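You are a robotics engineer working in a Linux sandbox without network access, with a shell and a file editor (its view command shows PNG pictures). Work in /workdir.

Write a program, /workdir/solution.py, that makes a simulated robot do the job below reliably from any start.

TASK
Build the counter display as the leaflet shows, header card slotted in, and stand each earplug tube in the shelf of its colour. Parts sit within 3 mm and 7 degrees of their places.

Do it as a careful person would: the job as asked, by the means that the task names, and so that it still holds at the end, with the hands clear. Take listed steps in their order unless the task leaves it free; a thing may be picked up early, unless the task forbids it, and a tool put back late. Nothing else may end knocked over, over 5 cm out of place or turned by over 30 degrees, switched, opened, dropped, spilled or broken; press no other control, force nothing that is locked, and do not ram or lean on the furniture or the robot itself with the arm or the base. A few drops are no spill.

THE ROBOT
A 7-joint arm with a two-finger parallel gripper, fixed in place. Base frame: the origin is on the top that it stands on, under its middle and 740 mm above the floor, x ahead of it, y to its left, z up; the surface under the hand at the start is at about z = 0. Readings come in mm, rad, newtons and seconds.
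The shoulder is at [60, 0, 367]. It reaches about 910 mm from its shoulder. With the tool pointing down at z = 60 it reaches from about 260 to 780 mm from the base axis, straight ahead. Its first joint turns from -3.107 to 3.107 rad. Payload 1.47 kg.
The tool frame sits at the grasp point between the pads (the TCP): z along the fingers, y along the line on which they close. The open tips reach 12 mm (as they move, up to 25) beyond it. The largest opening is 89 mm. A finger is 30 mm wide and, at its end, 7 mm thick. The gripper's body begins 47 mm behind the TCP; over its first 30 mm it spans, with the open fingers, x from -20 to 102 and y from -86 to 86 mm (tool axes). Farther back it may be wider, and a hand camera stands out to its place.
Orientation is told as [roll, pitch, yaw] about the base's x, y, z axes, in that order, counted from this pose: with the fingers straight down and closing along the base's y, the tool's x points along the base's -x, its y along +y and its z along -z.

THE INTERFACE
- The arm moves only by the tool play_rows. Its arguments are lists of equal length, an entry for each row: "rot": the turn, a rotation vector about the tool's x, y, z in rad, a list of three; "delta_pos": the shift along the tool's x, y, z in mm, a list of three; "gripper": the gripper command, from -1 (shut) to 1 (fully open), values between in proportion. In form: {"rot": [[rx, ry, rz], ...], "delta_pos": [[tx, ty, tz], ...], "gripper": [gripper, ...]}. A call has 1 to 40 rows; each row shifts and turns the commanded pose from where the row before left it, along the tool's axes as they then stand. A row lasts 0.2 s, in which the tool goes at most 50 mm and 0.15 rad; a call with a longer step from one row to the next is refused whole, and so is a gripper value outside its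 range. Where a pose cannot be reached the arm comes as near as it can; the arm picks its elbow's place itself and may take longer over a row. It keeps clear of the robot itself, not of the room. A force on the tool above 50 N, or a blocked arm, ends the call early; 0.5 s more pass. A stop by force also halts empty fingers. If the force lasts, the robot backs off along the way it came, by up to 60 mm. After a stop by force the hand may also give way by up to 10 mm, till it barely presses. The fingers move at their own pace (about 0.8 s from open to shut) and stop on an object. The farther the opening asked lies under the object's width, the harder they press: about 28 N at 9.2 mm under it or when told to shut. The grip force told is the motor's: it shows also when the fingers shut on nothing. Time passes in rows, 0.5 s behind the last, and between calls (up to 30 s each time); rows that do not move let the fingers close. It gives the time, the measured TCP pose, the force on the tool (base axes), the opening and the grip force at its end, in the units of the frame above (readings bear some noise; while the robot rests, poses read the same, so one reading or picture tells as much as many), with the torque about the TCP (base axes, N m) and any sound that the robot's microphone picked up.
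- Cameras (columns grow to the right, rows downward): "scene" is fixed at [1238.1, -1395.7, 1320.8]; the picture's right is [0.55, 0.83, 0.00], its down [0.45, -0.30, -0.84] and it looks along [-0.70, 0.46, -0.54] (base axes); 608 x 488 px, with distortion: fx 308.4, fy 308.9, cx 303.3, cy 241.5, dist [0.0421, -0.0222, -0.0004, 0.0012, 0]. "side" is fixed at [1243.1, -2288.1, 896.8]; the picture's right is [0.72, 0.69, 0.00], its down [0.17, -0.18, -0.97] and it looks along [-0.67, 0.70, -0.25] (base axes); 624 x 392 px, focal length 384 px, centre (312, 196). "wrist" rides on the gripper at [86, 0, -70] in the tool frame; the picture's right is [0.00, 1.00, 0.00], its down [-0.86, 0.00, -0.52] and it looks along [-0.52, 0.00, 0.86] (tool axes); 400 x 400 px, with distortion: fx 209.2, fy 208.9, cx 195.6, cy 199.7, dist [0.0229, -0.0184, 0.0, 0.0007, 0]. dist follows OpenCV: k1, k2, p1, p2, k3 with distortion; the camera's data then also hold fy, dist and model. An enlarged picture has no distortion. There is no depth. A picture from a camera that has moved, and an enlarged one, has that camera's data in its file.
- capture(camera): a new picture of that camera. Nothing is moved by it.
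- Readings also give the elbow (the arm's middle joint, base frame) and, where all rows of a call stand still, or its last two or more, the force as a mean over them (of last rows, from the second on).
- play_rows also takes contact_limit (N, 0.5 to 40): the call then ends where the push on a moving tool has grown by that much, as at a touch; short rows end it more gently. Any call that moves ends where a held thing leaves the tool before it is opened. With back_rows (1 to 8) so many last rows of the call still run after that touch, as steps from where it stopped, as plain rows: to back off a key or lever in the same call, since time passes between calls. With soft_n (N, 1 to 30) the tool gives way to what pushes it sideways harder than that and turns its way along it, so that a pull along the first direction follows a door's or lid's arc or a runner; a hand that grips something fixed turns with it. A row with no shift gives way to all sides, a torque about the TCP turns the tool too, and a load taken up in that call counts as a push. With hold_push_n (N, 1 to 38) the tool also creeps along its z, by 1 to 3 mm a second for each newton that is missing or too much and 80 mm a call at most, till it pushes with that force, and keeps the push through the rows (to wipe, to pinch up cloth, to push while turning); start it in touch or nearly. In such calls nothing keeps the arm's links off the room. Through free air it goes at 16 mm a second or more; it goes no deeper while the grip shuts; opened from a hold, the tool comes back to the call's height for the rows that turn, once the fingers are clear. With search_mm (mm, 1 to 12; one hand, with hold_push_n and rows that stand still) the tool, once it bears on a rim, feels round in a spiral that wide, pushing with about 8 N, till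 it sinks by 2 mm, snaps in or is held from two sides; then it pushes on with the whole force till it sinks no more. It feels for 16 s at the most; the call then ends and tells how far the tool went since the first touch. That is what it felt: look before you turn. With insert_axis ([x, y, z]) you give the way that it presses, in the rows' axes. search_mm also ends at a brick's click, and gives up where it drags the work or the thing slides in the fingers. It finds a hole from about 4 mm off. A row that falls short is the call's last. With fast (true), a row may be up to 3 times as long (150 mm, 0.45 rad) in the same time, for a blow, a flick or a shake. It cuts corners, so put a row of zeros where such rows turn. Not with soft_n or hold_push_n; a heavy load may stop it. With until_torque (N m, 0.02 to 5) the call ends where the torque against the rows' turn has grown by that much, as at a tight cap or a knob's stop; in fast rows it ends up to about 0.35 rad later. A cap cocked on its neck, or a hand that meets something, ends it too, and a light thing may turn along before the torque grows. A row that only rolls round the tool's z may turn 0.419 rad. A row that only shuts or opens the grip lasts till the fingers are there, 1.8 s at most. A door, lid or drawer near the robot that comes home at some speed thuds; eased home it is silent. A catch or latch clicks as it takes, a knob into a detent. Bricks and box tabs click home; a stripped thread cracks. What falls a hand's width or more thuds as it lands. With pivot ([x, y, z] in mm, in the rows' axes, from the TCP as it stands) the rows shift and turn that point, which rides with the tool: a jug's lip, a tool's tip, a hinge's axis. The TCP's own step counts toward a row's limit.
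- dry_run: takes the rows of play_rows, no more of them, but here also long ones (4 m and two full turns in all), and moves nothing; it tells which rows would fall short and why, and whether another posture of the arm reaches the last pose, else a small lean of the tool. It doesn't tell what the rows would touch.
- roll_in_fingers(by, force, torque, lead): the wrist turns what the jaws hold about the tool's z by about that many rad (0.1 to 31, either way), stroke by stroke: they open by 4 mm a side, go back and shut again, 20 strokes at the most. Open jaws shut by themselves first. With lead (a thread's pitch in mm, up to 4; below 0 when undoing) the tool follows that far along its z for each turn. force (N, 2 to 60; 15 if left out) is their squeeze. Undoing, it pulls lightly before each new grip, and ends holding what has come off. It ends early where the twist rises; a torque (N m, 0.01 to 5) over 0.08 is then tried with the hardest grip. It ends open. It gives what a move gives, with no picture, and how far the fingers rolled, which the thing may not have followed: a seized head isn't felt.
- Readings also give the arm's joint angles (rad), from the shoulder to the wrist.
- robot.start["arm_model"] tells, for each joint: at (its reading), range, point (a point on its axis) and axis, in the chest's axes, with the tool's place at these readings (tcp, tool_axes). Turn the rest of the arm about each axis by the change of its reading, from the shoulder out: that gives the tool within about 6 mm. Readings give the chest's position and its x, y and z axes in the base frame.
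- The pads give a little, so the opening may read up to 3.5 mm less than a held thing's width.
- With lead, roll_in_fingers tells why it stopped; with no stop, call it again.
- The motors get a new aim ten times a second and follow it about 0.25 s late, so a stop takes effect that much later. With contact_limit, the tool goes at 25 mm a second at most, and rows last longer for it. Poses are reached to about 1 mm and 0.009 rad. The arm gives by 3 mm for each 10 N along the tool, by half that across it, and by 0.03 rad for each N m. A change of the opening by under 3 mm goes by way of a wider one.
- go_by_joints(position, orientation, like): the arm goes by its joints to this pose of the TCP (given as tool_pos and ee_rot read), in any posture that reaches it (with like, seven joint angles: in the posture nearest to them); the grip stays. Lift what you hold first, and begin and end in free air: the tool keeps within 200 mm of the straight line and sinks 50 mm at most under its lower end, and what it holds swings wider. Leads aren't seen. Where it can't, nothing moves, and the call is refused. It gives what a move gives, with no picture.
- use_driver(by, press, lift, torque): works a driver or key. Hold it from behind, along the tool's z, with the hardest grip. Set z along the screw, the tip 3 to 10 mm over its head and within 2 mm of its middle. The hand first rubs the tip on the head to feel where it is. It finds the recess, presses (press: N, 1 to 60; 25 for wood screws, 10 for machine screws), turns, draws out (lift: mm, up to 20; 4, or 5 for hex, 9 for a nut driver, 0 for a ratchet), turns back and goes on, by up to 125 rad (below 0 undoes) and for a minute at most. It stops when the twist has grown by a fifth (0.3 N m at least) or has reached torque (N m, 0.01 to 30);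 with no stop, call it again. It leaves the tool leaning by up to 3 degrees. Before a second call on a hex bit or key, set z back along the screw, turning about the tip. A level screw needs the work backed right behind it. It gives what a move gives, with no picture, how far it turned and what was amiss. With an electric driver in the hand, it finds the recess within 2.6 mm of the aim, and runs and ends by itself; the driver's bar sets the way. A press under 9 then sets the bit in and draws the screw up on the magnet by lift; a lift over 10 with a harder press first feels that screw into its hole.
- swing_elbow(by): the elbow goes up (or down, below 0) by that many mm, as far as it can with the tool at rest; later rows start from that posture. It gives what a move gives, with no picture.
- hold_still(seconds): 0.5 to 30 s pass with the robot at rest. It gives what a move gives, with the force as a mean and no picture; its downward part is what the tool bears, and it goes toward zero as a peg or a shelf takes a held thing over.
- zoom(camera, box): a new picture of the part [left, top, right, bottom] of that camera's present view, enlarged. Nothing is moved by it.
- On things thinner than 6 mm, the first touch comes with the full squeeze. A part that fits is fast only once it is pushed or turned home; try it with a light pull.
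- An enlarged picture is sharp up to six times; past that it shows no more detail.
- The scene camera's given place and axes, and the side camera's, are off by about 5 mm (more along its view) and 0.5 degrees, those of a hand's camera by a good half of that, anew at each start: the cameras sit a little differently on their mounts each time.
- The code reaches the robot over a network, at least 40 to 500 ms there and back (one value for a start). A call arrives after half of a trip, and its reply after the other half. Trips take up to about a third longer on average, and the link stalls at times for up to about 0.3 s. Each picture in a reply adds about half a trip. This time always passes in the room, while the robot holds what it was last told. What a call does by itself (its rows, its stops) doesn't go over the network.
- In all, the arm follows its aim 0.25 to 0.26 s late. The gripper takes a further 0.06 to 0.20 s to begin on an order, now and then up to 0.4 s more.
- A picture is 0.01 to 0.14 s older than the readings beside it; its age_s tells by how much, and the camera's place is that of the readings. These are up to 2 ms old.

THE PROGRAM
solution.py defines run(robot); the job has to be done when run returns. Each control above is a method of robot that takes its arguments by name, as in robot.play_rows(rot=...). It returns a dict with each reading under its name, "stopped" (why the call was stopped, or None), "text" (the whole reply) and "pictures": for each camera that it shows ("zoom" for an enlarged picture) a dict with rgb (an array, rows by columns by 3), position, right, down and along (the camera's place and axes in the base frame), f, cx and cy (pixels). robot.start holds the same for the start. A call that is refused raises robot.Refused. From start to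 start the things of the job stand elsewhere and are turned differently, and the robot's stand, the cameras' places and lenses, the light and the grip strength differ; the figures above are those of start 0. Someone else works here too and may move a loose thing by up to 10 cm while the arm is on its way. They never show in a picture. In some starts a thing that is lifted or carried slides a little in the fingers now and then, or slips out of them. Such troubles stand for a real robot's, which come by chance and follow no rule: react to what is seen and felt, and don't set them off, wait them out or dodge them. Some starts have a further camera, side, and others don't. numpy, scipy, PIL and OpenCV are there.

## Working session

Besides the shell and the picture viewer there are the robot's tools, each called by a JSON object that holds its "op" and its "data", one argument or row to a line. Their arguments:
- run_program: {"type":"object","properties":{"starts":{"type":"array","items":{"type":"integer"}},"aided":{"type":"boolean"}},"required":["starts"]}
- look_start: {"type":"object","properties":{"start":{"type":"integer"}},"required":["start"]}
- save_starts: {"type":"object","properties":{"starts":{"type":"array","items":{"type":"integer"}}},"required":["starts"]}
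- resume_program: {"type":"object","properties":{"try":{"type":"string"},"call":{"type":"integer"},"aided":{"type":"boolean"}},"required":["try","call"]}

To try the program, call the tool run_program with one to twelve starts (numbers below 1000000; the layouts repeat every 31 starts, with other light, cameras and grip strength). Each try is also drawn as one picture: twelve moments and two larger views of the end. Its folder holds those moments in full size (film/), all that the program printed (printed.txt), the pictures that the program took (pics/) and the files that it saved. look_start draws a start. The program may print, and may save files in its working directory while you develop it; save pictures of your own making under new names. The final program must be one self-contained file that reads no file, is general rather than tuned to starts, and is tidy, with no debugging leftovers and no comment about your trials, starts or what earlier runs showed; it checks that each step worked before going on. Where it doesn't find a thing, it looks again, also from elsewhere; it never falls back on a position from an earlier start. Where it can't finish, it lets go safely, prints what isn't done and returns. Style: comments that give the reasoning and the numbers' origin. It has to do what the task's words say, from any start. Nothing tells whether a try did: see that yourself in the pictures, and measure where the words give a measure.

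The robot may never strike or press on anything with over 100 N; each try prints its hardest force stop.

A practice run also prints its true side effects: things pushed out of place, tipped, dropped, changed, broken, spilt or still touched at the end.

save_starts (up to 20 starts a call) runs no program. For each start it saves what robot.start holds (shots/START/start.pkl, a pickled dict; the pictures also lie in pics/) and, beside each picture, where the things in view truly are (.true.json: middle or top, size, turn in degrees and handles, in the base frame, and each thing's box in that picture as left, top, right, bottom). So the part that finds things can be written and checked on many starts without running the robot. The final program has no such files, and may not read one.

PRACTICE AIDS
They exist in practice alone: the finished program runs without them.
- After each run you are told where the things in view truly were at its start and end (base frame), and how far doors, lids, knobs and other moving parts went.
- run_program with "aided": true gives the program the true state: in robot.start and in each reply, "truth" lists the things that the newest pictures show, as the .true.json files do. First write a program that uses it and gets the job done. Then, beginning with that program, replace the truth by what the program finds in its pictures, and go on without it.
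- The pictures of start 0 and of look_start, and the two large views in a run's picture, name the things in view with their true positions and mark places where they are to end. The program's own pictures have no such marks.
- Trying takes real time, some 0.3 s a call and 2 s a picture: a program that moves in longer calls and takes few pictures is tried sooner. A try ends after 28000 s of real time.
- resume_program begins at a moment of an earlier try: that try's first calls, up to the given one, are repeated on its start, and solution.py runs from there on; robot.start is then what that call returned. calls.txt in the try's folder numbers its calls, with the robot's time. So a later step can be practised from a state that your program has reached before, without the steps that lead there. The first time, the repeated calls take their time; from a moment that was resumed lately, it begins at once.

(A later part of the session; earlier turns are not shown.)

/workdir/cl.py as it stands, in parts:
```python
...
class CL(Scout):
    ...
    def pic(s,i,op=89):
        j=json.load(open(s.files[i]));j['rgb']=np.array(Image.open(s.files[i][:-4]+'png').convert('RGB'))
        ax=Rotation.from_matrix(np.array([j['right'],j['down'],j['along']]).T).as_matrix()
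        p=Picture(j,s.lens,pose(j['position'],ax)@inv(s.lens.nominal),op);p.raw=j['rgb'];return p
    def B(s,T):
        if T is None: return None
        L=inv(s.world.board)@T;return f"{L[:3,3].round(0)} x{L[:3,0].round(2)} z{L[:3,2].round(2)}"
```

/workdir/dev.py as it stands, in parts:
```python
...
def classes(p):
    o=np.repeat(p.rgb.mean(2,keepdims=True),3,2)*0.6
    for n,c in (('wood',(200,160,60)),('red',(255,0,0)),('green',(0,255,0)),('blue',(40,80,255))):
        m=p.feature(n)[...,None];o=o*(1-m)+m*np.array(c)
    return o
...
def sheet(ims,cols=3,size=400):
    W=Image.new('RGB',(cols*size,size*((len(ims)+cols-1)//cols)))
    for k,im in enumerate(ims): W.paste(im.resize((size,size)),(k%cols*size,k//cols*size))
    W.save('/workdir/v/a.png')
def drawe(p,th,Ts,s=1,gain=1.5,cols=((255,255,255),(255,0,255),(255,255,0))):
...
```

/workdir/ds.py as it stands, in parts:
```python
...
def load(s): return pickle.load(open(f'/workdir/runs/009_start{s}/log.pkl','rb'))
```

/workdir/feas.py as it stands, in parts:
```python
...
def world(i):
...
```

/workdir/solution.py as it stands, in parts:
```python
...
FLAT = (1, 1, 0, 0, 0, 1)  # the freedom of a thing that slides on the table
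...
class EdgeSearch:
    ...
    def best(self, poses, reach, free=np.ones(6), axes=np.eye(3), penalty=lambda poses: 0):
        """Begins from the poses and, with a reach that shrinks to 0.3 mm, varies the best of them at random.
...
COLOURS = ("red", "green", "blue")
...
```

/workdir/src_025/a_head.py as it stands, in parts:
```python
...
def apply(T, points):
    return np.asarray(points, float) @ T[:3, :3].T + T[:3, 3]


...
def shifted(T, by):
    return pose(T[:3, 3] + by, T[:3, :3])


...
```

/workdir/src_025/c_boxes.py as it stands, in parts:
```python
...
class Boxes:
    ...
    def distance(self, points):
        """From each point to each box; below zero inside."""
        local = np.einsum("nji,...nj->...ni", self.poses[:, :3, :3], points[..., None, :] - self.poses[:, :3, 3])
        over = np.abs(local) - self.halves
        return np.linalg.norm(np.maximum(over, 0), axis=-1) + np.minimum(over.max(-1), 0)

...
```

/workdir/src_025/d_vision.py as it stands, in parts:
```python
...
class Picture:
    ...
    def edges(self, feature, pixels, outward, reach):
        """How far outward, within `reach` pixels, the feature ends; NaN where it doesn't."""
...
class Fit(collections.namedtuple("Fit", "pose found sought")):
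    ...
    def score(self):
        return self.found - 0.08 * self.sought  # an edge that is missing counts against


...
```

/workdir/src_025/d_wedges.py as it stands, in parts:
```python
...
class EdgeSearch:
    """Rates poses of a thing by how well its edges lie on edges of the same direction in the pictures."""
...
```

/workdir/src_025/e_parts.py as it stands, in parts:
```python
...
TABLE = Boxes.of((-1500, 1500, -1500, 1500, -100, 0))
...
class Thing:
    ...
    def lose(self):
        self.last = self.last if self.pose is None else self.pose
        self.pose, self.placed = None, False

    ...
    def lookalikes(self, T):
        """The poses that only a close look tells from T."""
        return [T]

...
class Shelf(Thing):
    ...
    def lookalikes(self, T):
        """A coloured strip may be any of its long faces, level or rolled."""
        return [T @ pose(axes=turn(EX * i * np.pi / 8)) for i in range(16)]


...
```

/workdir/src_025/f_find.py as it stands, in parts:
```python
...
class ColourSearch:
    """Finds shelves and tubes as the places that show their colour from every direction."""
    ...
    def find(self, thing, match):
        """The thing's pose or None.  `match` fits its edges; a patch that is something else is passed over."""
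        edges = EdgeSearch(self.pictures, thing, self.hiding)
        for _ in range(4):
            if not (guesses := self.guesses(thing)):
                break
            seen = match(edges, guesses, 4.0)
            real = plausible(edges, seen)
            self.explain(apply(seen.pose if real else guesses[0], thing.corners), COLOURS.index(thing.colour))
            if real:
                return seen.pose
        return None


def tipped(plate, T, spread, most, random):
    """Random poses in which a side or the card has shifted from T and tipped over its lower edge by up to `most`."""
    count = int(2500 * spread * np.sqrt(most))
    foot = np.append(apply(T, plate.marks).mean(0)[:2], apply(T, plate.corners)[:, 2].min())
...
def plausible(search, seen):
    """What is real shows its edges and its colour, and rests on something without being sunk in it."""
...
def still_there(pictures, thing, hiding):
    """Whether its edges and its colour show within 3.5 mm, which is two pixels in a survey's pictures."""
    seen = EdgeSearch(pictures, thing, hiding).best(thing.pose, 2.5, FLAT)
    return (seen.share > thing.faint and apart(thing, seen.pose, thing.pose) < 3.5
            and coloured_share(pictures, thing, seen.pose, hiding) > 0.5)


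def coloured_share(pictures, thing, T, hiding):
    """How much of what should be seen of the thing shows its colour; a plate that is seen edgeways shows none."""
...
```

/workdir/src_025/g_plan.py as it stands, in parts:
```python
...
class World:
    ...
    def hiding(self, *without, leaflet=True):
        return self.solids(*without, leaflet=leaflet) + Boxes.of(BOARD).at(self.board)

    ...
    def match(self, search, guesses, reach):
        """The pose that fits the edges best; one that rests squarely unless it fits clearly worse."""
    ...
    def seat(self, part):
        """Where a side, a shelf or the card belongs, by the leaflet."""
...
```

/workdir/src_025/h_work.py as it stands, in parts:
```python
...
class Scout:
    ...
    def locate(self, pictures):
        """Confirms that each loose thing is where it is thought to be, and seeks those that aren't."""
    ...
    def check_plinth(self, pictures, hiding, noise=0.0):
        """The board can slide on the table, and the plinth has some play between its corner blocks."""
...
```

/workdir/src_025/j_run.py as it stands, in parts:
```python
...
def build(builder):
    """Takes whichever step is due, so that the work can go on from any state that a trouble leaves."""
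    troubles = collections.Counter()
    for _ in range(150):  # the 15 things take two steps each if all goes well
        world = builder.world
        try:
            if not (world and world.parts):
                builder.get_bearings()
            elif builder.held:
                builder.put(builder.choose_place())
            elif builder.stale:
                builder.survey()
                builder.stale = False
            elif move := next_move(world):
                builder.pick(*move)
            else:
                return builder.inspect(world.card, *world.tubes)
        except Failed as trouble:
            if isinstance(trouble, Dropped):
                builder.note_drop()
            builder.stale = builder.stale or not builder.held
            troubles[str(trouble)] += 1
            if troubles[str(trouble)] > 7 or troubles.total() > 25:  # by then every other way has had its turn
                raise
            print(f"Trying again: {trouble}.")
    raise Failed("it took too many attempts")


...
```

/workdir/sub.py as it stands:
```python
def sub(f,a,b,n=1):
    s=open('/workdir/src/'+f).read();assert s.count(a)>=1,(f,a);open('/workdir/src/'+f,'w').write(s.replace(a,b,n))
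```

View /workdir/v/a.png

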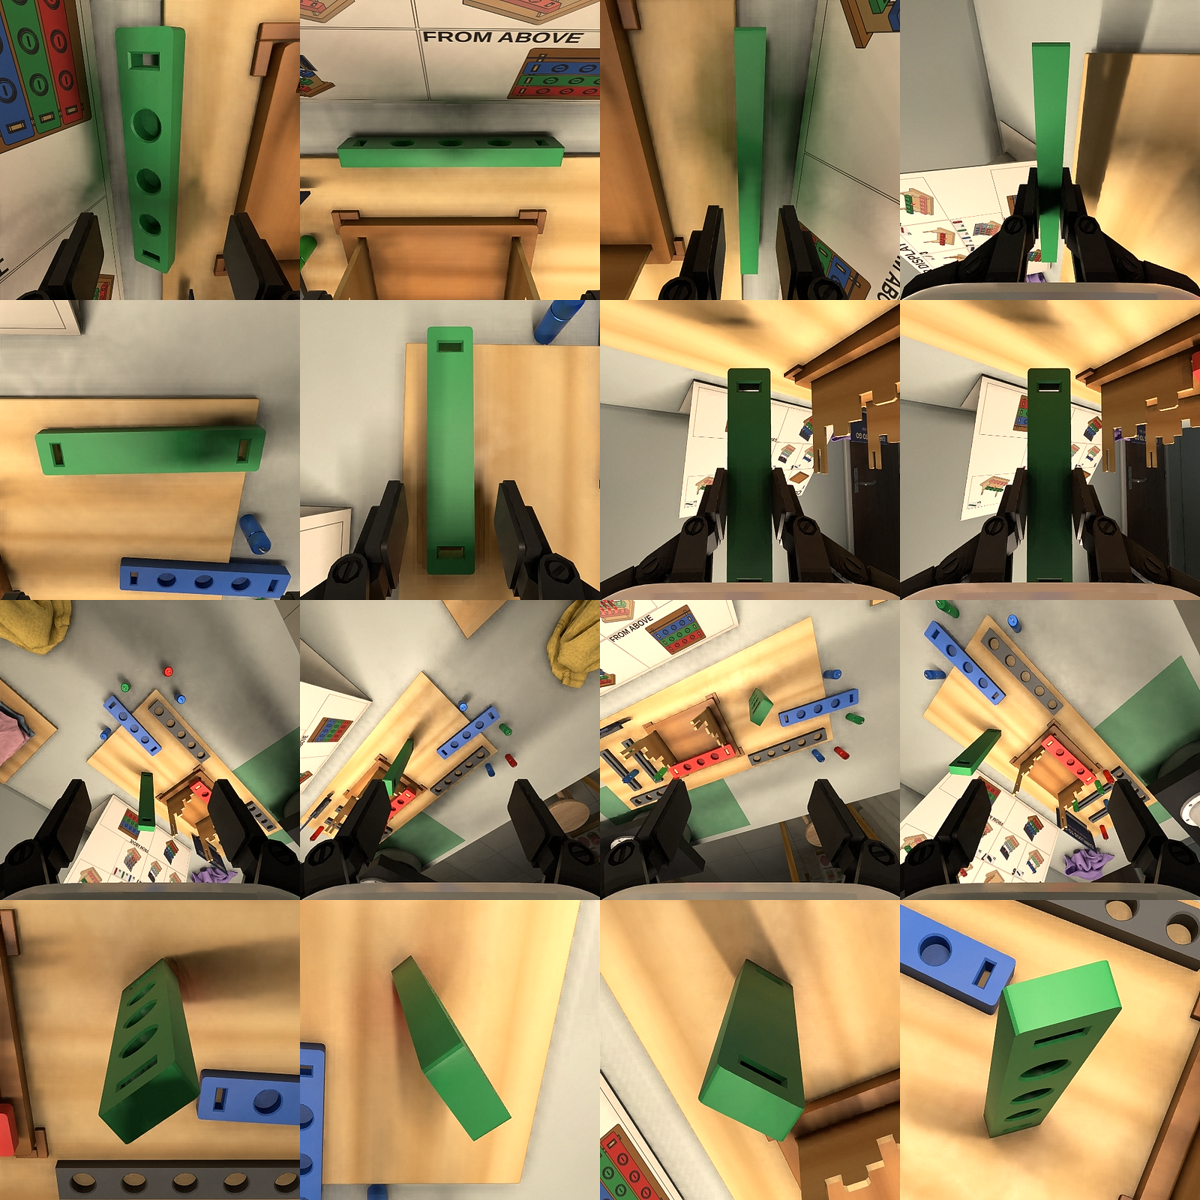

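```bash
cd /workdir && cat > t.py <<'E'
from cl import *
c=CL('027_start223');w=c.world
b,pl,lf,th,m,ca=pickle.load(open('v/223.pkl','rb'))
for t,x in zip(w.parts+w.tubes,th): t.pose=x[1]
for t in w.sides+w.shelves[:1]: t.pose=w.seat(t);t.placed=True
g=w.shelves[1];ims=[]
for a in (57,68,79):
    g.lose();P=[c.pic(i) for i in range(a,a+8)];c.check_plinth(P,w.hiding(),2.5);c.locate(P);print('survey',c.B(g.pose))
    Q=[c.pic(i) for i in range(a+8,a+11)];search=EdgeSearch(Q,g,w.hiding(g))
    fits=[w.match(search,T,5.0) for T in g.lookalikes(g.pose)];seen=max(fits,key=lambda s:s.score)
    solids=search.hiding+TABLE;pts=apply(seen.pose,g.edges[:,:3])
    print(' close',c.B(seen.pose),f'{seen.share:.2f}/{seen.sought:.0f}',plausible(search,seen),'low %.1f dist %.1f col %.2f'%(pts[:,2].min(),solids.distance(pts).min(),coloured_share(Q,g,seen.pose,search.hiding)))
    print(' ',[f'{f.score:.0f}' for f in fits])
    ims+=[drawe(p,g,[seen.pose,g.pose]) for p in Q]
sheet(ims[:6],3)
E
time python3 t.py; cat src/d_wedges.py | sed -n '/^class EdgeSearch/,$p'
```

```text
survey [187.  44. 101.] x[ 0. -0. -1.] z[-0.61  0.79 -0.  ]
 close [186.  43. 101.] x[ 0. -0. -1.] z[-0.61  0.79 -0.  ] 0.54/1055 False low 11.0 dist -0.0 col 0.41
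  ['488', '490', '487', '102', '102', '97', '417', '415', '414', '418', '417', '421', '419', '45', '490', '489']
survey [186.  44. 101.] x[ 0. -0. -1.] z[-0.6  0.8 -0. ]
 close [186.  43. 101.] x[ 0. -0. -1.] z[-0.61  0.79 -0.  ] 0.56/1068 False low 11.0 dist -0.0 col 0.41
  ['513', '514', '514', '107', '108', '85', '444', '445', '442', '443', '146', '143', '512', '61', '513', '512']
survey [186.  43. 101.] x[ 0. -0. -1.] z[-0.63  0.78 -0.  ]
 close [186.  43. 101.] x[ 0. -0. -1.] z[-0.61  0.79 -0.  ] 0.59/1065 False low 11.0 dist -0.0 col 0.40
  ['541', '548', '543', '65', '64', '107', '456', '450', '454', '453', '451', '131', '94', '80', '540', '545']
class EdgeSearch:
    """Rates poses of a thing by how well its edges lie on edges of the same direction in the pictures."""

    def __init__(self, pictures, thing, hiding=NOTHING, edges=None):
        self.pictures, self.thing, self.hiding = pictures, thing, hiding
        self.edges = thing.edges if edges is None else edges
        self.covers = [picture.depths(hiding) for picture in pictures]
        self.random = np.random.default_rng(0)

    def ignore(self, solids):
        """The outlines of these convex solids are accounted for, and are no sign of the thing."""
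        for (picture, cover), corners in itertools.product(zip(self.pictures, self.covers), solids):
            pixels, depth = picture.project(corners)
            if depth.min() > 15:
                cv2.polylines(cover, [cv2.convexHull(pixels.round().astype(np.int32))], True, 0, 3)

    def evidence(self, poses, reach):
        """For all poses at once: the length of edge (mm) that is found within `reach` mm, and the length sought."""
        every = max(1, int(reach))
        edges, found, sought = self.edges[::every], np.zeros(len(poses)), np.zeros(len(poses))
        points, directions, *faces = (edges[:, i:i + 3].T.copy() for i in (0, 3, 6, 9))
        for picture, cover in zip(self.pictures, self.covers):
            views = (inv(picture.camera) @ poses).astype(np.float32)
            pixels = picture.project(placed(poses[::1 + len(poses) // 50], self.thing.corners))[0].reshape(-1, 2)
            if (pixels.max(0) < 0).any() or (pixels.min(0) > cover.shape[::-1]).any():
                continue
            distance = max(60, np.median(views[:, 2, 3]))
            strength = picture.edge_strength(reach * picture.f / distance)
            for batch in np.array_split(np.arange(len(poses)), 1 + len(poses) * len(edges) // 30000):
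                R, t = views[batch, :3, :3].transpose(1, 0, 2).copy(), views[batch, :3, 3].T[..., None]
                eye = -(R * t).sum(0)
                # How wide the two faces at each edge seem; below zero where they face away.
                one, other = ((eye @ face - (face * points).sum(0)) / distance for face in faces)
                facing = (one > 0).astype(np.int8) + (other > 0)
                shown = np.flatnonzero((facing >= edges[:, 12]) & (facing <= edges[:, 13]))
                x, y, depth = (R @ points + t).reshape(3, -1).take(shown, 1)
                dx, dy, dz = (R @ directions).reshape(3, -1).take(shown, 1)
                x, y = x / np.maximum(depth, 1), y / np.maximum(depth, 1)
                dx, dy = dx - x * dz, dy - y * dz
                column, row = (np.rint(float(c) + picture.f * v).astype(int) for c, v in zip(picture.centre, (x, y)))
                seen = (column >= 0) & (column < cover.shape[1]) & (row >= 0) & (row < cover.shape[0]) & (depth > 15)
                pixel, (which, edge) = (row * cover.shape[1] + column) * seen, np.divmod(shown, len(edges))
                seen &= cover.take(pixel) > depth - 4
                length = seen * edges[:, 14].take(edge) * np.minimum(np.sqrt(dx * dx + dy * dy), 1) * every
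                # The far edge of a face that is seen at a glance merges with the near one, and must not count again.
                blur = 2 * reach + 3 * distance / picture.f
                length *= np.minimum(np.maximum(one, other).take(shown) / blur, 1) ** 2
                direction = np.rint(np.arctan2(dy, dx) * (DIRECTIONS / np.pi)).astype(int) % DIRECTIONS
                found[batch] += np.bincount(which, length * strength.take(direction * cover.size + pixel), len(batch))
                sought[batch] += np.bincount(which, length, len(batch))
        return Fit(poses, found / FULL_EDGE, sought)

    def best(self, poses, reach, free=np.ones(6), axes=np.eye(3), penalty=lambda poses: 0):
        """Begins from the poses and, with a reach that shrinks to 0.3 mm, varies the best of them at random.

        free: how freely they shift along and turn about the given axes."""
        poses, free = np.reshape(poses, (-1, 4, 4)), np.asarray(free)
        for step in np.geomspace(reach, 0.3, 4 + int(3 * np.log(reach / 0.3))):
            fits = self.evidence(poses, step)
            order = np.argsort(penalty(poses) - fits.score)[:4000]
            best = Fit(*(field[order[0]] for field in fits))
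            # Of poses that are alike only the best goes on, so that no one guess crowds out the others.
            cells = np.rint(placed(poses[order], self.thing.marks).reshape(len(order), -1) / (5 * step))
            unlike = np.sort(np.unique(cells, axis=0, return_index=True)[1])[:int(min(200, 8 + 50 * step))]
            poses = np.repeat(poses[order[unlike]], max(24, 300 // len(unlike)), 0)
            noise = self.random.normal(0, 0.4 * step, (2, len(poses), 3))
            noise[:, ::len(poses) // len(unlike)] = 0
            spin = np.einsum("nij,nj->ni", poses[:, :3, :3], noise[1] / self.thing.sway)
            poses = moved(poses, (noise[0] * free[:3]) @ axes.T, (spin @ axes * free[3:]) @ axes.T,
                          placed(poses, self.thing.marks).mean(1))
        return best


real	1m3.843s
user	1m3.441s
sys	0m0.351s
```

View /workdir/v/a.png

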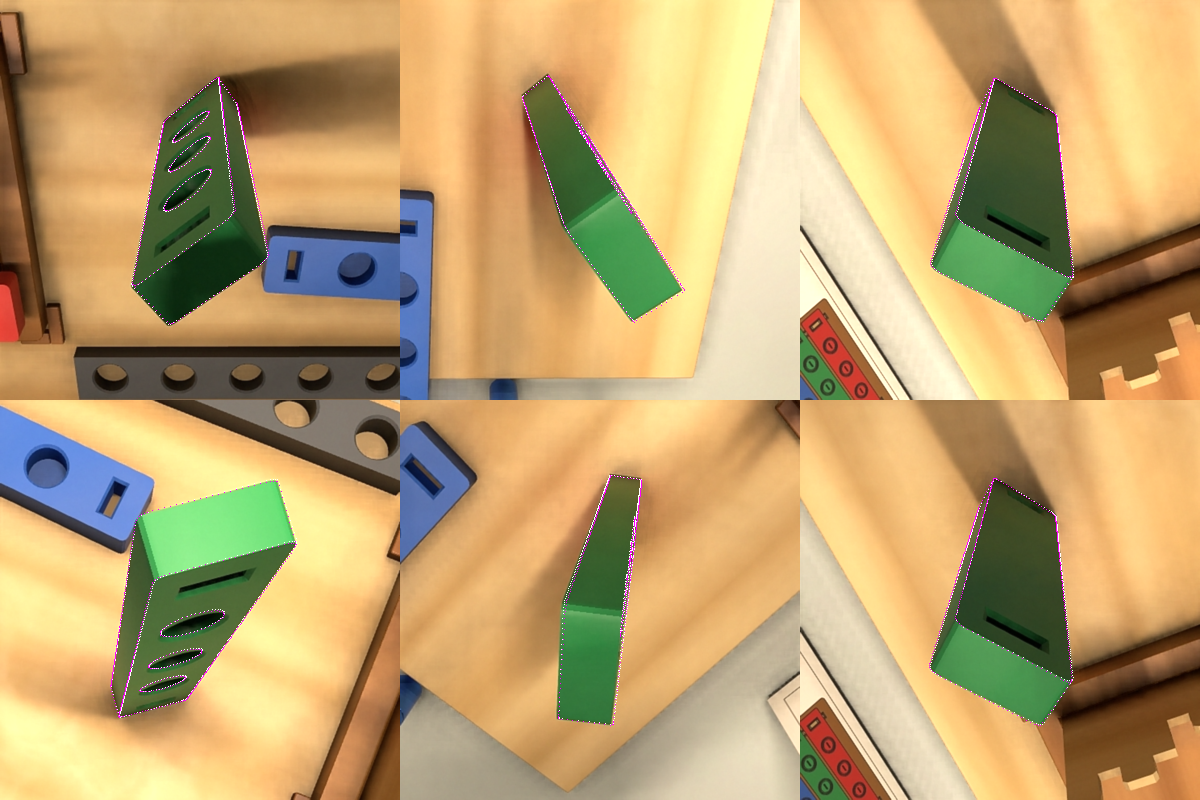

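```bash
cd /workdir && grep -h "plausible" runs/01[6-9]*/log.txt runs/02[0-3]*/log.txt | python3 -c "
import sys,re
R=[]
for l in sys.stdin:
    m=re.search(r'plausible (.*?) (True|False) #\d+ ([\d.]+)/(\d+) (-?\d+) col ([\d.]+)',l)
    if m and m[2]=='False': R.append((m[1].split()[-1],float(m[3]),int(m[4]),float(m[6])))
print(len(R))
for k in ('side','card','shelf','tube'):
    print(k,sorted([r[1:] for r in R if r[0]==k and r[3]<=.45 and r[3]>.1],reverse=True)[:8])
"; grep -n "coloured_share" src/*.py | cut -c1-170; grep -n "^LIES" -B14 -A12 src/g_plan.py
```

```text
702
side [(0.23, 2097, 0.41), (0.19, 4967, 0.39), (0.17, 4188, 0.25), (0.16, 3103, 0.24), (0.16, 2314, 0.25), (0.15, 2496, 0.2), (0.13, 3453, 0.18), (0.11, 4579, 0.16)]
card [(0.45, 2752, 0.16), (0.44, 2763, 0.16), (0.44, 2760, 0.16), (0.44, 2756, 0.17), (0.44, 2754, 0.16), (0.44, 2749, 0.15), (0.42, 3245, 0.19), (0.42, 3240, 0.2)]
shelf [(0.25, 3938, 0.35), (0.24, 4315, 0.3)]
tube [(0.29, 152, 0.26), (0.28, 224, 0.13), (0.21, 186, 0.31), (0.14, 703, 0.2), (0.06, 970, 0.26)]
src/f_find.py:173:            and coloured_share(search.pictures, thing, seen.pose, search.hiding) > 0.45)
src/f_find.py:180:            and coloured_share(pictures, thing, seen.pose, hiding) > 0.5)
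src/f_find.py:183:def coloured_share(pictures, thing, T, hiding):
src/i_build.py:31:        if seen.share > thing.sure and coloured_share([picture], thing, seen.pose, hiding) > 0.5:
src/z_dev.py:63:        if not r or thing.colour not in COLOURS: say('  plausible', thing, r, fs(), f'{seen.score:.0f} col {coloured_share(search.pictures, thing, seen.po
140-            + lies(Card, turn(way * EX * np.pi / 2), 14, onward))
141-
142-
143-def shelf_lies(way):
144-    """A shelf on its edge is let go at a slant and settles flat; one on its face is turned over by way of its end."""
145-    onward = Hold(on_face(SHELF_TOP, 34, 0, way * 0.8, 12), 34, True)
146-    return lies(Shelf, turn(way * EX * 0.6), 4) + lies(Shelf, turn(way * EY * np.pi / 2), 5, onward)
147-
148-
149-def tube_lies(way):
150-    """Laid down so that a slanting grasp from its cap's end can stand it up."""
151-    return lies(Tube, turn(way * EY * np.pi / 2), 5, Hold(pose((-22 * way, 0, 22), tool_axes(0, 0.7 * way)), 18, True))
152-
153-
154:LIES = {Side: side_lies(1) + side_lies(-1), Card: card_lies(1) + card_lies(-1),
155-        Shelf: lies(Shelf, np.eye(3), 0) + shelf_lies(1) + shelf_lies(-1)
156-        + lies(Shelf, turn(EX * np.pi), 12, Hold(on_face(SHELF_BOTTOM, 34, 0, 0.8, 13), 34, True)),
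157-        Tube: lies(Tube, np.eye(3), 0) + tube_lies(1) + tube_lies(-1)}
158-
159-# ---------------------------------------------------------------------------
160-# What stands where, and which grasps and places are free
161-# ---------------------------------------------------------------------------
162-BACK_OFF, LIFT = 55.0, 35.0  # from a grasp along the fingers, which clears every part; straight up
163-PUTTING_DOWN = 4.0           # the cost of a second grasp, where a tool that leans by 1 rad costs 1
164-Grasp = collections.namedtuple("Grasp", "frame approach hold opening cost")
165-Place = collections.namedtuple("Place", "pose final within")
166-
```

```bash
cd /workdir && cp -r src src_027 && cp solution.py v/solution_027.py && python3 - <<'E'
from sub import sub
sub('f_find.py','''            and coloured_share(search.pictures, thing, seen.pose, search.hiding) > 0.45)''','''            and shows_colour(search.pictures, thing, seen, search.hiding))''')
sub('f_find.py','''            and coloured_share(pictures, thing, seen.pose, hiding) > 0.5)

''','''            and shows_colour(pictures, thing, seen, hiding))


def shows_colour(pictures, thing, seen, hiding):
    """Painted faces that are seen at a glance look brownish, so less will do where the edges leave no doubt."""
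    certain = thing.colour in COLOURS and seen.share > 1.3 * thing.sure
    return coloured_share(pictures, thing, seen.pose, hiding) > (0.2 if certain else 0.45)

''')
sub('i_build.py','''coloured_share([picture], thing, seen.pose, hiding) > 0.5:''','''shows_colour([picture], thing, seen, hiding):''')
E
cat > t.py <<'E'
from cl import *
c=CL('027_start223');w=c.world
b,pl,lf,th,m,ca=pickle.load(open('v/223.pkl','rb'))
for t,x in zip(w.parts+w.tubes,th): t.pose=x[1]
for t in w.sides+w.shelves[:1]: t.pose=w.seat(t);t.placed=True
g=w.shelves[1];ims=[]
for a in (57,68,79):
    g.lose();P=[c.pic(i) for i in range(a,a+8)];c.check_plinth(P,w.hiding(),2.5);c.locate(P);print('survey',c.B(g.pose))
    hid=w.hiding(g);seen=EdgeSearch(P,g,hid).best(g.pose,2.5,FLAT)
    cs=ColourSearch(P,hid,np.zeros((1,3)))
    print(' share %.2f col %.2f colour score %.2f'%(seen.share,coloured_share(P,g,seen.pose,hid),cs.score(apply(g.pose,g.inside),1).mean()),still_there(P,g,hid))
    Q=[c.pic(i) for i in range(a+8,a+11)];search=EdgeSearch(Q,g,hid);print(' close',plausible(search,w.match(search,g.pose,5.0)))
p=P[0];sheet([Image.fromarray(np.clip(classes(p),0,255).astype(np.uint8)) for p in P[:4]+Q[:2]],3)
E
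time python3 t.py; sed -n '/    def feature/,/    def edge_strength/p' src/d_vision.py
```

```text
survey [187.  44. 101.] x[ 0. -0. -1.] z[-0.61  0.79 -0.  ]
 share 0.44 col 0.74 colour score 0.38 True
 close True
survey [186.  44. 101.] x[ 0. -0. -1.] z[-0.6  0.8 -0. ]
 share 0.46 col 0.72 colour score 0.38 True
 close True
survey [186.  43. 101.] x[ 0. -0. -1.] z[-0.63  0.78 -0.  ]
 share 0.44 col 0.69 colour score 0.32 True
 close True
    def feature(self, name):
        """A map that runs from 0 to 1 with how much a pixel looks like the named material.

        The limits lie midway between the materials' colours in log(R/G) and log(B/G)."""
        if name not in self.maps:
            r, b = np.moveaxis(self.chroma - self.lens.cast.astype(np.float32), 2, 0)
            self.maps[name] = {
                "red": lambda: ramp(np.minimum(r - 0.5, r + 0.6 * b - 0.38), 0, 0.2),
                "green": lambda: ramp(np.minimum.reduce([-r - 0.5 * b - 0.58, -r - 0.2, 0.1 - b]), 0, 0.16),
                "blue": lambda: ramp(np.minimum.reduce([b - r - 0.28, b - 0.08, 0.04 - r]), 0, 0.2),
                "wood": lambda: ramp(np.minimum.reduce([r - b - 0.25, r - 0.05, 0.25 - r - 0.6 * b]), 0, 0.16),
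                "navy": lambda: ramp(np.minimum(b - r, b) - 0.05, 0, 0.1),
                "warm": lambda: (self.rgb[..., 0] - self.rgb[..., 2]) / 60,
                "cold": lambda: (self.rgb[..., 2] - self.rgb[..., 0]) / 60,
                "brown": lambda: r / 0.12,
                "dark": lambda: -self.light / 0.35,
            }[name]().astype(np.float32)
        return self.maps[name]

    def edge_strength(self, reach):
real	0m29.645s
user	0m29.208s
sys	0m0.387s
```

View /workdir/v/a.png

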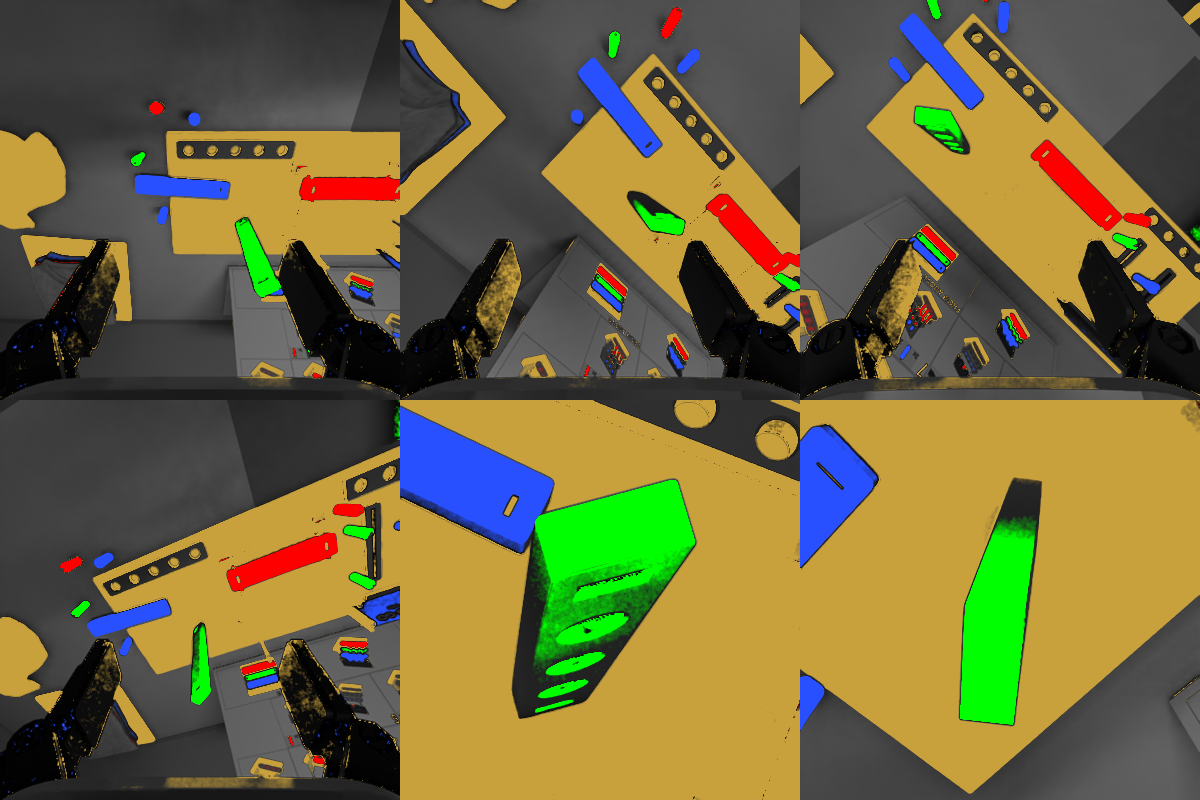

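```bash
cd /workdir && python3 - <<'E'
from sub import sub
sub('f_find.py','''            if real:
                return seen.pose
        return None
''','''            if real:
                return seen.pose
        # A shelf that has been stood on its end may show too little colour for a patch: its edges have to tell.
        if isinstance(thing, Shelf) and thing.last is not None:
            if plausible(edges, seen := match(edges, thing.last, 6.0)):
                return seen.pose
        return None
''')
sub('j_run.py','''            troubles[str(trouble)] += 1
            if troubles[str(trouble)] > 7 or troubles.total() > 25:  # by then every other way has had its turn
                raise
''','''            step = sum(thing.placed for thing in world.parts + world.tubes) if world else 0
            troubles[step, str(trouble)] += 1
            if troubles[step, str(trouble)] > 7 or troubles.total() > 35:  # by then every other way has had its turn
                raise
''')
E
sed -n '/^class World/,/    def loose/p' src/g_plan.py; cat > t.py <<'E'
from cl import *
c=CL('027_start223');w=c.world
b,pl,lf,th,m,ca=pickle.load(open('v/223.pkl','rb'))
for t,x in zip(w.parts+w.tubes,th): t.pose=x[1]
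for t in w.sides+w.shelves[:1]: t.pose=w.seat(t);t.placed=True
g=w.shelves[1];P=[c.pic(i) for i in range(57,65)];g.lose();c.locate(P);T=g.pose
ColourSearch.guesses=lambda s,t:[]
for d in ((3,-2,1),(-5,4,0),(60,0,0)):
    g.pose=shifted(T,np.array(d,float));g.lose();c.locate(P);print(d,c.B(g.pose))
E
python3 t.py; ./build.sh dev; python3 lint.py | tail -3
```

```text
class World:
    def __init__(self, kinematics, board):
        self.kinematics, self.board, self.plinth = kinematics, board, board
        self.leaflet = board @ level(0, 175, 0)  # it stands behind the board; this does until it has been seen
        self.sides, self.shelves, self.tubes, self.parts = [Side("wood"), Side("wood")], [], [], []
        self.card = Card("navy")
        self.failed = []  # the tool's poses in grasps and insertions that came to nothing

    def follow(self, leaflet, order):
        """Takes the shelves' order from the leaflet."""
        self.leaflet = leaflet
        for thing, T in zip(self.sides + [self.card], self.holders(self.sides[0]) + self.holders(self.card)):
            thing.pose = T
        self.shelves = [Shelf(colour) for colour in order]
        self.tubes = [Tube(colour) for colour in order[::-1] for _ in HOLES_X]  # the top shelf first
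        self.parts = self.sides + self.shelves + [self.card]

    def holders(self, plate):
        """How the sides or the card stand in the holders that are fixed to the board."""
        places = [CARD_HOLDER] if plate is self.card else [(x, 0) for x in SIDE_HOLDERS_X]
        return [self.board @ level(*place, 0, BOARD_TOP) for place in places]

    def shift(self, board, plinth):
        """What stands on the board or the plinth goes along with it."""
        for thing in self.parts + self.tubes:
            if thing.placed:
                thing.pose = plinth @ inv(self.plinth) @ thing.pose
            elif thing.pose is not None and self.height_at(thing.pose[:3, 3]):
                thing.pose = board @ inv(self.board) @ thing.pose
        self.board, self.plinth = board, plinth

    def height_at(self, point):
        """Of the table, the board or the plinth."""
        x, y, _ = np.abs(apply(inv(self.board), point))
        return max([0.0] + [box[5] for box in (BOARD, PLINTH) if x < box[1] and y < box[3]])

    @property
    def floor(self):
        return TABLE + Boxes.of(BOARD).at(self.board)

    def solids(self, *without, leaflet=True):
        """Everything that stands on the table or the board."""
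        boxes = ROBOT_BOXES + (FITTINGS + WALL).at(self.board)
        if leaflet:
            boxes += LEAFLET_BOXES.at(self.leaflet)
        for thing in self.parts + self.tubes:
            if thing.pose is not None and thing not in without:
                boxes += thing.boxes.at(thing.pose)
        return boxes

    def hiding(self, *without, leaflet=True):
        return self.solids(*without, leaflet=leaflet) + Boxes.of(BOARD).at(self.board)

    def resting(self, thing, T):
        """The nearest pose in which the thing rests squarely on what is under it."""
        middle, T = apply(T, thing.marks.mean(0)), thing.alike(T)[0]
        k = np.abs(T[2, :3]).argmax()
        T = pose(middle, turning(T[:3, k] * np.sign(T[2, k]), EZ) @ T[:3, :3]) @ pose(-thing.marks.mean(0))
        return raised(T, self.height_at(middle) - apply(T, thing.corners)[:, 2].min())

    def match(self, search, guesses, reach):
        """The pose that fits the edges best; one that rests squarely unless it fits clearly worse."""
        def sunk(poses):
            depths = self.floor.distance(placed(poses, search.thing.corners[::1 + len(search.thing.corners) // 20]))
            return 3 * np.minimum(depths.min((1, 2)) + 2, 0) ** 2

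        free = search.best(guesses, reach, penalty=sunk)
        square = search.best(self.resting(search.thing, free.pose), reach + 2, FLAT)
        # A slight tilt lasts only if something props the thing up.
        unpropped = apart(search.thing, free.pose, square.pose) < 10 and (
            square.share > free.share or search.thing.boxes.clearance([raised(square.pose, 1)], search.hiding)[0] > -2)
        return square if square.score > (0.6 if unpropped else 0.88) * free.score else free

    def seat(self, part):
        """Where a side, a shelf or the card belongs, by the leaflet."""
        if part is self.card:
            return self.plinth @ level(0, FORK_Y, 0, SLOT_FLOOR + FORK_FLOOR - NOTCH_TOP)
        if part in self.sides:
            return self.plinth @ level((SLOT_X, -SLOT_X)[self.sides.index(part)], 0, 0, SLOT_FLOOR)
        y, z = STEPS[self.shelves.index(part)]
        return self.plinth @ level(0, y, 0, SLOT_FLOOR + z + SHELF_HALF[2])

    def seats(self, thing):
        """All free poses in which the thing is in its place, and what each costs."""
        if thing in self.tubes:
            shelf = next(shelf for shelf in self.shelves if shelf.colour == thing.colour)
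            seats = [shelf.pose @ pose((x, 0, SHELF_HALF[2] - HOLE_DEPTH + TUBE_HALF)) for x in HOLES_X]
        else:
            seats = [self.seat(part) for part in (self.sides if thing in self.sides else [thing])]
        others = [other.pose for other in self.parts + self.tubes
                  if type(other) is type(thing) and other is not thing and other.pose is not None]
        free = [seat for seat in seats if all(gap(seat, T)[0] > 15 for T in others)]
        seats = np.reshape([thing.alike(seat) for seat in free], (-1, 4, 4))
        # The harder place is filled first: the farther slot, and the hole that would be left between two tubes.
        if thing in self.sides:
            ease = -np.linalg.norm(seats[:, :2, 3], axis=1) / 50
        else:
            ease = np.abs(apply(inv(self.plinth), seats[:, :3, 3])[:, 0]) / 60
        return seats, ease - ease.min(initial=np.inf)

    def loose(self):
(3, -2, 1) [187.  43. 101.] x[ 0. -0. -1.] z[-0.61  0.79 -0.  ]
(-5, 4, 0) [187.  44. 101.] x[ 0. -0. -1.] z[-0.61  0.8  -0.  ]
(60, 0, 0) None
2145 solution.py
undefined []
unused ['__add__']
long []
```

{"op": "run_program", "data": {
  "starts": [223,254,249,251,259,285],
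  "aided": true
}}

```text
start 223: the program ran to its end; ended at 2284 s after 920 calls; force stops 0; side effects: none; picture: runs/028_start223/film.png
truly, at the start (base frame, mm): stepped side middle [280.0, -70.0, 76.0], turned -90.0 degrees; stepped side middle [280.0, -150.0, 76.0], turned -90.0 degrees; display shelf middle [310.0, -545.0, 19.0], turned -90.0 degrees; earplug tube middle [99.0, -668.0, 27.0], turned 104.0 degrees; earplug tube middle [345.0, -12.0, 38.0], turned 47.0 degrees; earplug tube middle [195.0, -199.0, 38.0], turned 138.0 degrees; display shelf middle [427.0, -332.0, 15.0], turned -90.0 degrees; earplug tube middle [236.0, -186.0, 38.0], turned -29.0 degrees; earplug tube middle [183.0, -710.0, 27.0], turned 91.0 degrees; earplug tube middle [331.0, -183.0, 38.0], turned 11.0 degrees; display shelf middle [242.0, -632.0, 19.0], turned 86.0 degrees; earplug tube middle [302.0, -674.0, 27.0], turned -110.0 degrees; earplug tube middle [262.0, -104.0, 38.0], turned 144.0 degrees; earplug tube middle [115.0, -608.0, 27.0], turned 84.0 degrees; header card middle [392.0, -110.0, 51.0], turned -90.0 degrees; display plinth middle [280.0, -320.0, 19.0], turned -90.0 degrees
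truly, at the end (base frame, mm): stepped side middle [279.0, -245.0, 81.0], turned -90.0 degrees; stepped side middle [279.0, -395.0, 81.0], turned -90.0 degrees; display shelf middle [233.0, -321.0, 47.0], turned -90.0 degrees; earplug tube middle [234.0, -281.0, 70.0], turned -108.0 degrees; earplug tube middle [233.0, -360.0, 70.0], turned -126.0 degrees; earplug tube middle [233.0, -321.0, 70.0], turned 62.0 degrees; display shelf middle [272.0, -320.0, 72.0], turned 90.0 degrees; earplug tube middle [272.0, -280.0, 95.0], turned -42.0 degrees; earplug tube middle [273.0, -360.0, 95.0], turned 35.0 degrees; earplug tube middle [272.0, -321.0, 95.0], turned -35.0 degrees; display shelf middle [309.0, -321.0, 97.0], turned 90.0 degrees; earplug tube middle [309.0, -321.0, 120.0], turned -77.0 degrees; earplug tube middle [308.0, -361.0, 120.0], turned -74.0 degrees; earplug tube middle [309.0, -280.0, 120.0], turned -145.0 degrees; header card middle [336.0, -320.0, 134.0], turned -90.0 degrees; display plinth middle [279.0, -320.0, 19.0], turned -90.0 degrees
The display is built and filled.

start 254: the program ran to its end; ended at 1292 s after 689 calls; force stops 0; side effects: none; picture: runs/028_start254/film.png
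truly, at the start (base frame, mm): stepped side middle [280.0, -70.0, 76.0], turned -90.0 degrees; stepped side middle [280.0, -150.0, 76.0], turned -90.0 degrees; display shelf middle [310.0, -545.0, 19.0], turned -90.0 degrees; earplug tube middle [99.0, -668.0, 27.0], turned 104.0 degrees; earplug tube middle [345.0, -12.0, 38.0], turned 47.0 degrees; earplug tube middle [195.0, -199.0, 38.0], turned 138.0 degrees; display shelf middle [428.0, -331.0, 15.0], turned -90.0 degrees; earplug tube middle [236.0, -186.0, 38.0], turned -28.0 degrees; earplug tube middle [183.0, -710.0, 27.0], turned 91.0 degrees; earplug tube middle [331.0, -183.0, 38.0], turned 11.0 degrees; display shelf middle [242.0, -632.0, 19.0], turned 86.0 degrees; earplug tube middle [302.0, -674.0, 27.0], turned -110.0 degrees; earplug tube middle [262.0, -104.0, 38.0], turned 144.0 degrees; earplug tube middle [115.0, -608.0, 27.0], turned 84.0 degrees; header card middle [392.0, -110.0, 51.0], turned -90.0 degrees; display leaflet middle [556.0, -316.0, 133.0], turned -91.0 degrees
truly, at the end (base frame, mm): stepped side middle [278.0, -245.0, 81.0], turned -90.0 degrees; stepped side middle [279.0, -395.0, 81.0], turned -90.0 degrees; display shelf middle [233.0, -321.0, 47.0], turned -90.0 degrees; earplug tube middle [233.0, -362.0, 70.0], turned -32.0 degrees; earplug tube middle [232.0, -281.0, 70.0], turned -38.0 degrees; earplug tube middle [233.0, -321.0, 70.0], turned 113.0 degrees; display shelf middle [271.0, -320.0, 72.0], turned -90.0 degrees; earplug tube middle [272.0, -360.0, 95.0], turned 142.0 degrees; earplug tube middle [272.0, -280.0, 95.0], turned -48.0 degrees; earplug tube middle [271.0, -320.0, 95.0], turned -34.0 degrees; display shelf middle [308.0, -320.0,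 97.0], turned 90.0 degrees; earplug tube middle [308.0, -280.0, 120.0], turned -79.0 degrees; earplug tube middle [308.0, -361.0, 120.0], turned -63.0 degrees; earplug tube middle [308.0, -321.0, 120.0], turned -56.0 degrees; header card middle [336.0, -320.0, 134.0], turned -90.0 degrees; display plinth middle [278.0, -320.0, 19.0], turned -90.0 degrees
The display is built and filled.

start 249: the program ran to its end; ended at 1008 s after 501 calls; force stops 0; side effects: none; picture: runs/028_start249/film.png
truly, at the start (base frame, mm): stepped side middle [220.0, 130.0, 76.0], turned 0.0 degrees; stepped side middle [300.0, 130.0, 76.0], turned 0.0 degrees; display shelf middle [695.0, 160.0, 19.0], turned 0.0 degrees; earplug tube middle [746.0, -67.0, 27.0], turned 117.0 degrees; display shelf middle [745.0, 227.0, 19.0], turned -12.0 degrees; earplug tube middle [344.0, 111.0, 38.0], turned -80.0 degrees; earplug tube middle [570.0, 245.0, 38.0], turned -97.0 degrees; earplug tube middle [602.0, 233.0, 38.0], turned 1.0 degrees; display shelf middle [843.0, 16.0, 8.0], turned 97.0 degrees; earplug tube middle [625.0, 118.0, 38.0], turned 132.0 degrees; earplug tube middle [199.0, 306.0, 27.0], turned 2.0 degrees; earplug tube middle [424.0, 18.0, 38.0], turned -83.0 degrees; header card middle [260.0, 242.0, 51.0], turned 0.0 degrees; display plinth middle [470.0, 130.0, 19.0], turned 0.0 degrees; display board middle [470.0, 130.0, 12.0], turned 0.0 degrees; display leaflet middle [447.0, 397.0, 133.0], turned 1.0 degrees
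truly, at the end (base frame, mm): stepped side middle [395.0, 130.0, 81.0], turned 0.0 degrees; stepped side middle [545.0, 130.0, 81.0], turned 0.0 degrees; display shelf middle [471.0, 83.0, 47.0], turned 0.0 degrees; earplug tube middle [746.0, -67.0, 27.0], turned 117.0 degrees; earplug tube middle [183.0, 70.0, 38.0], turned 153.0 degrees; earplug tube middle [262.0, 192.0, 38.0], turned -116.0 degrees; display shelf middle [471.0, 122.0, 72.0], turned 0.0 degrees; earplug tube middle [344.0, 111.0, 38.0], turned -80.0 degrees; earplug tube middle [570.0, 245.0, 38.0], turned -97.0 degrees; earplug tube middle [602.0, 233.0, 38.0], turned 1.0 degrees; display shelf middle [863.0, -75.0, 8.0], turned 96.0 degrees; earplug tube middle [625.0, 118.0, 38.0], turned 132.0 degrees; earplug tube middle [199.0, 306.0, 27.0], turned 2.0 degrees; earplug tube middle [424.0, 18.0, 38.0], turned -83.0 degrees; header card middle [260.0, 242.0, 51.0], turned 0.0 degrees; display plinth middle [470.0, 130.0, 19.0], turned 0.0 degrees
Stopped: there is no way to grasp the blue shelf.
Not in place: blue shelf, header card, blue tube, blue tube, blue tube, green tube, green tube, green tube, red tube, red tube, red tube.

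start 251: the program ran to its end; ended at 1137 s after 712 calls; force stops 0; side effects: none; picture: runs/028_start251/film.png
truly, at the start (base frame, mm): stepped side middle [220.0, 180.0, 76.0], turned 0.0 degrees; stepped side middle [300.0, 180.0, 76.0], turned 0.0 degrees; display shelf middle [854.0, 116.0, 13.0], turned -110.0 degrees; earplug tube middle [435.0, 12.0, 9.0], turned 7.0 degrees; earplug tube middle [269.0, 255.0, 38.0], turned 153.0 degrees; earplug tube middle [180.0, 109.0, 38.0], turned 56.0 degrees; display shelf middle [698.0, 243.0, 19.0], turned -23.0 degrees; earplug tube middle [258.0, 136.0, 38.0], turned 144.0 degrees; earplug tube middle [783.0, 350.0, 9.0], turned 5.0 degrees; earplug tube middle [380.0, 305.0, 38.0], turned -172.0 degrees; display shelf middle [695.0, 140.0, 19.0], turned 0.0 degrees; earplug tube middle [778.0, 43.0, 38.0], turned -115.0 degrees; earplug tube middle [276.0, 70.0, 38.0], turned 25.0 degrees; earplug tube middle [432.0, 286.0, 38.0], turned 83.0 degrees; header card middle [260.0, 292.0, 51.0], turned 0.0 degrees; towel middle [14.0, 435.0, 20.0], its own corners [[35.0, 338.0, 26.0], [-39.0, 321.0, 3.0], [-36.0, 368.0, 14.0], [128.0, 462.0, 12.0]], 27% lying open
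truly, at the end (base frame, mm): stepped side middle [395.0, 180.0, 81.0], turned 0.0 degrees; stepped side middle [545.0, 179.0, 81.0], turned 0.0 degrees; display shelf middle [471.0, 133.0, 47.0], turned 180.0 degrees; earplug tube middle [511.0, 133.0, 70.0], turned -132.0 degrees; earplug tube middle [432.0, 134.0, 70.0], turned -128.0 degrees; earplug tube middle [472.0, 133.0, 70.0], turned -24.0 degrees; display shelf middle [470.0, 171.0, 72.0], turned 0.0 degrees; earplug tube middle [431.0, 172.0, 95.0], turned -84.0 degrees; earplug tube middle [510.0, 171.0, 95.0], turned 48.0 degrees; earplug tube middle [471.0, 171.0, 95.0], turned 132.0 degrees; display shelf middle [471.0, 209.0, 97.0], turned 0.0 degrees; earplug tube middle [431.0, 209.0, 120.0], turned -86.0 degrees; earplug tube middle [471.0, 209.0, 120.0], turned -16.0 degrees; earplug tube middle [511.0, 209.0, 120.0], turned -101.0 degrees; header card middle [470.0, 237.0, 134.0], turned 0.0 degrees; display plinth middle [470.0, 180.0, 19.0], turned 0.0 degrees
The display is built and filled.

start 259: the program ran to its end; ended at 1472 s after 875 calls; force stops 0; side effects: none; picture: runs/028_start259/film.png
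truly, at the start (base frame, mm): stepped side middle [280.0, 130.0, 76.0], turned -90.0 degrees; stepped side middle [280.0, 50.0, 76.0], turned -90.0 degrees; display shelf middle [304.0, -365.0, 19.0], turned 96.0 degrees; earplug tube middle [301.0, -485.0, 27.0], turned -38.0 degrees; earplug tube middle [301.0, 197.0, 38.0], turned 15.0 degrees; display shelf middle [380.0, -345.0, 19.0], turned -90.0 degrees; earplug tube middle [313.0, 105.0, 38.0], turned -100.0 degrees; earplug tube middle [89.0, -476.0, 27.0], turned -93.0 degrees; earplug tube middle [233.0, -490.0, 9.0], turned 6.0 degrees; display shelf middle [240.0, -345.0, 19.0], turned -90.0 degrees; earplug tube middle [446.0, -17.0, 18.0], turned -153.0 degrees; earplug tube middle [142.0, -394.0, 38.0], turned -92.0 degrees; header card middle [392.0, 90.0, 51.0], turned -90.0 degrees; display leaflet middle [555.0, -87.0, 133.0], turned -92.0 degrees; display plinth middle [280.0, -120.0, 19.0], turned -90.0 degrees; display board middle [280.0, -120.0, 12.0], turned -90.0 degrees
truly, at the end (base frame, mm): stepped side middle [281.0, -45.0, 81.0], turned -90.0 degrees; stepped side middle [281.0, -196.0, 81.0], turned -90.0 degrees; display shelf middle [236.0, -121.0, 47.0], turned 90.0 degrees; earplug tube middle [236.0, -122.0, 70.0], turned -14.0 degrees; earplug tube middle [236.0, -162.0, 70.0], turned 56.0 degrees; earplug tube middle [236.0, -81.0, 70.0], turned 79.0 degrees; display shelf middle [274.0, -121.0, 72.0], turned 90.0 degrees; earplug tube middle [275.0, -121.0, 95.0], turned 125.0 degrees; earplug tube middle [273.0, -80.0, 95.0], turned 35.0 degrees; earplug tube middle [275.0, -161.0, 95.0], turned 138.0 degrees; display shelf middle [312.0, -120.0, 97.0], turned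 90.0 degrees; earplug tube middle [312.0, -160.0, 120.0], turned 56.0 degrees; earplug tube middle [312.0, -80.0, 120.0], turned 47.0 degrees; earplug tube middle [312.0, -121.0, 120.0], turned -126.0 degrees; header card middle [338.0, -121.0, 134.0], turned -90.0 degrees; display plinth middle [281.0, -120.0, 19.0], turned -90.0 degrees
The display is built and filled.

start 285: the program ran to its end; ended at 1301 s after 708 calls; force stops 0; side effects: none; picture: runs/028_start285/film.png
truly, at the start (base frame, mm): stepped side middle [280.0, -70.0, 76.0], turned -90.0 degrees; stepped side middle [280.0, -150.0, 76.0], turned -90.0 degrees; display shelf middle [310.0, -545.0, 19.0], turned -90.0 degrees; earplug tube middle [99.0, -668.0, 27.0], turned 104.0 degrees; earplug tube middle [345.0, -12.0, 38.0], turned 47.0 degrees; earplug tube middle [195.0, -199.0, 38.0], turned 138.0 degrees; display shelf middle [428.0, -331.0, 15.0], turned -90.0 degrees; earplug tube middle [236.0, -186.0, 38.0], turned -28.0 degrees; earplug tube middle [183.0, -710.0, 27.0], turned 91.0 degrees; earplug tube middle [331.0, -183.0, 38.0], turned 11.0 degrees; display shelf middle [242.0, -632.0, 19.0], turned 86.0 degrees; earplug tube middle [302.0, -674.0, 27.0], turned -110.0 degrees; earplug tube middle [262.0, -104.0, 38.0], turned 144.0 degrees; earplug tube middle [115.0, -608.0, 27.0], turned 84.0 degrees; header card middle [392.0, -110.0, 51.0], turned -90.0 degrees; display plinth middle [280.0, -320.0, 19.0], turned -90.0 degrees
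truly, at the end (base frame, mm): stepped side middle [278.0, -245.0, 81.0], turned -90.0 degrees; stepped side middle [278.0, -395.0, 81.0], turned -90.0 degrees; display shelf middle [232.0, -321.0, 47.0], turned -90.0 degrees; earplug tube middle [233.0, -281.0, 70.0], turned -46.0 degrees; earplug tube middle [232.0, -360.0, 70.0], turned -60.0 degrees; earplug tube middle [232.0, -321.0, 70.0], turned -30.0 degrees; display shelf middle [270.0, -321.0, 72.0], turned -90.0 degrees; earplug tube middle [271.0, -361.0, 95.0], turned 150.0 degrees; earplug tube middle [270.0, -281.0, 95.0], turned 41.0 degrees; earplug tube middle [271.0, -321.0, 95.0], turned -45.0 degrees; display shelf middle [308.0, -321.0, 97.0], turned 90.0 degrees; earplug tube middle [308.0, -321.0, 120.0], turned -67.0 degrees; earplug tube middle [307.0, -361.0, 120.0], turned -63.0 degrees; earplug tube middle [309.0, -281.0, 120.0], turned 117.0 degrees; header card middle [335.0, -319.0, 134.0], turned -90.0 degrees; display plinth middle [277.0, -320.0, 19.0], turned -90.0 degrees
The display is built and filled.
```

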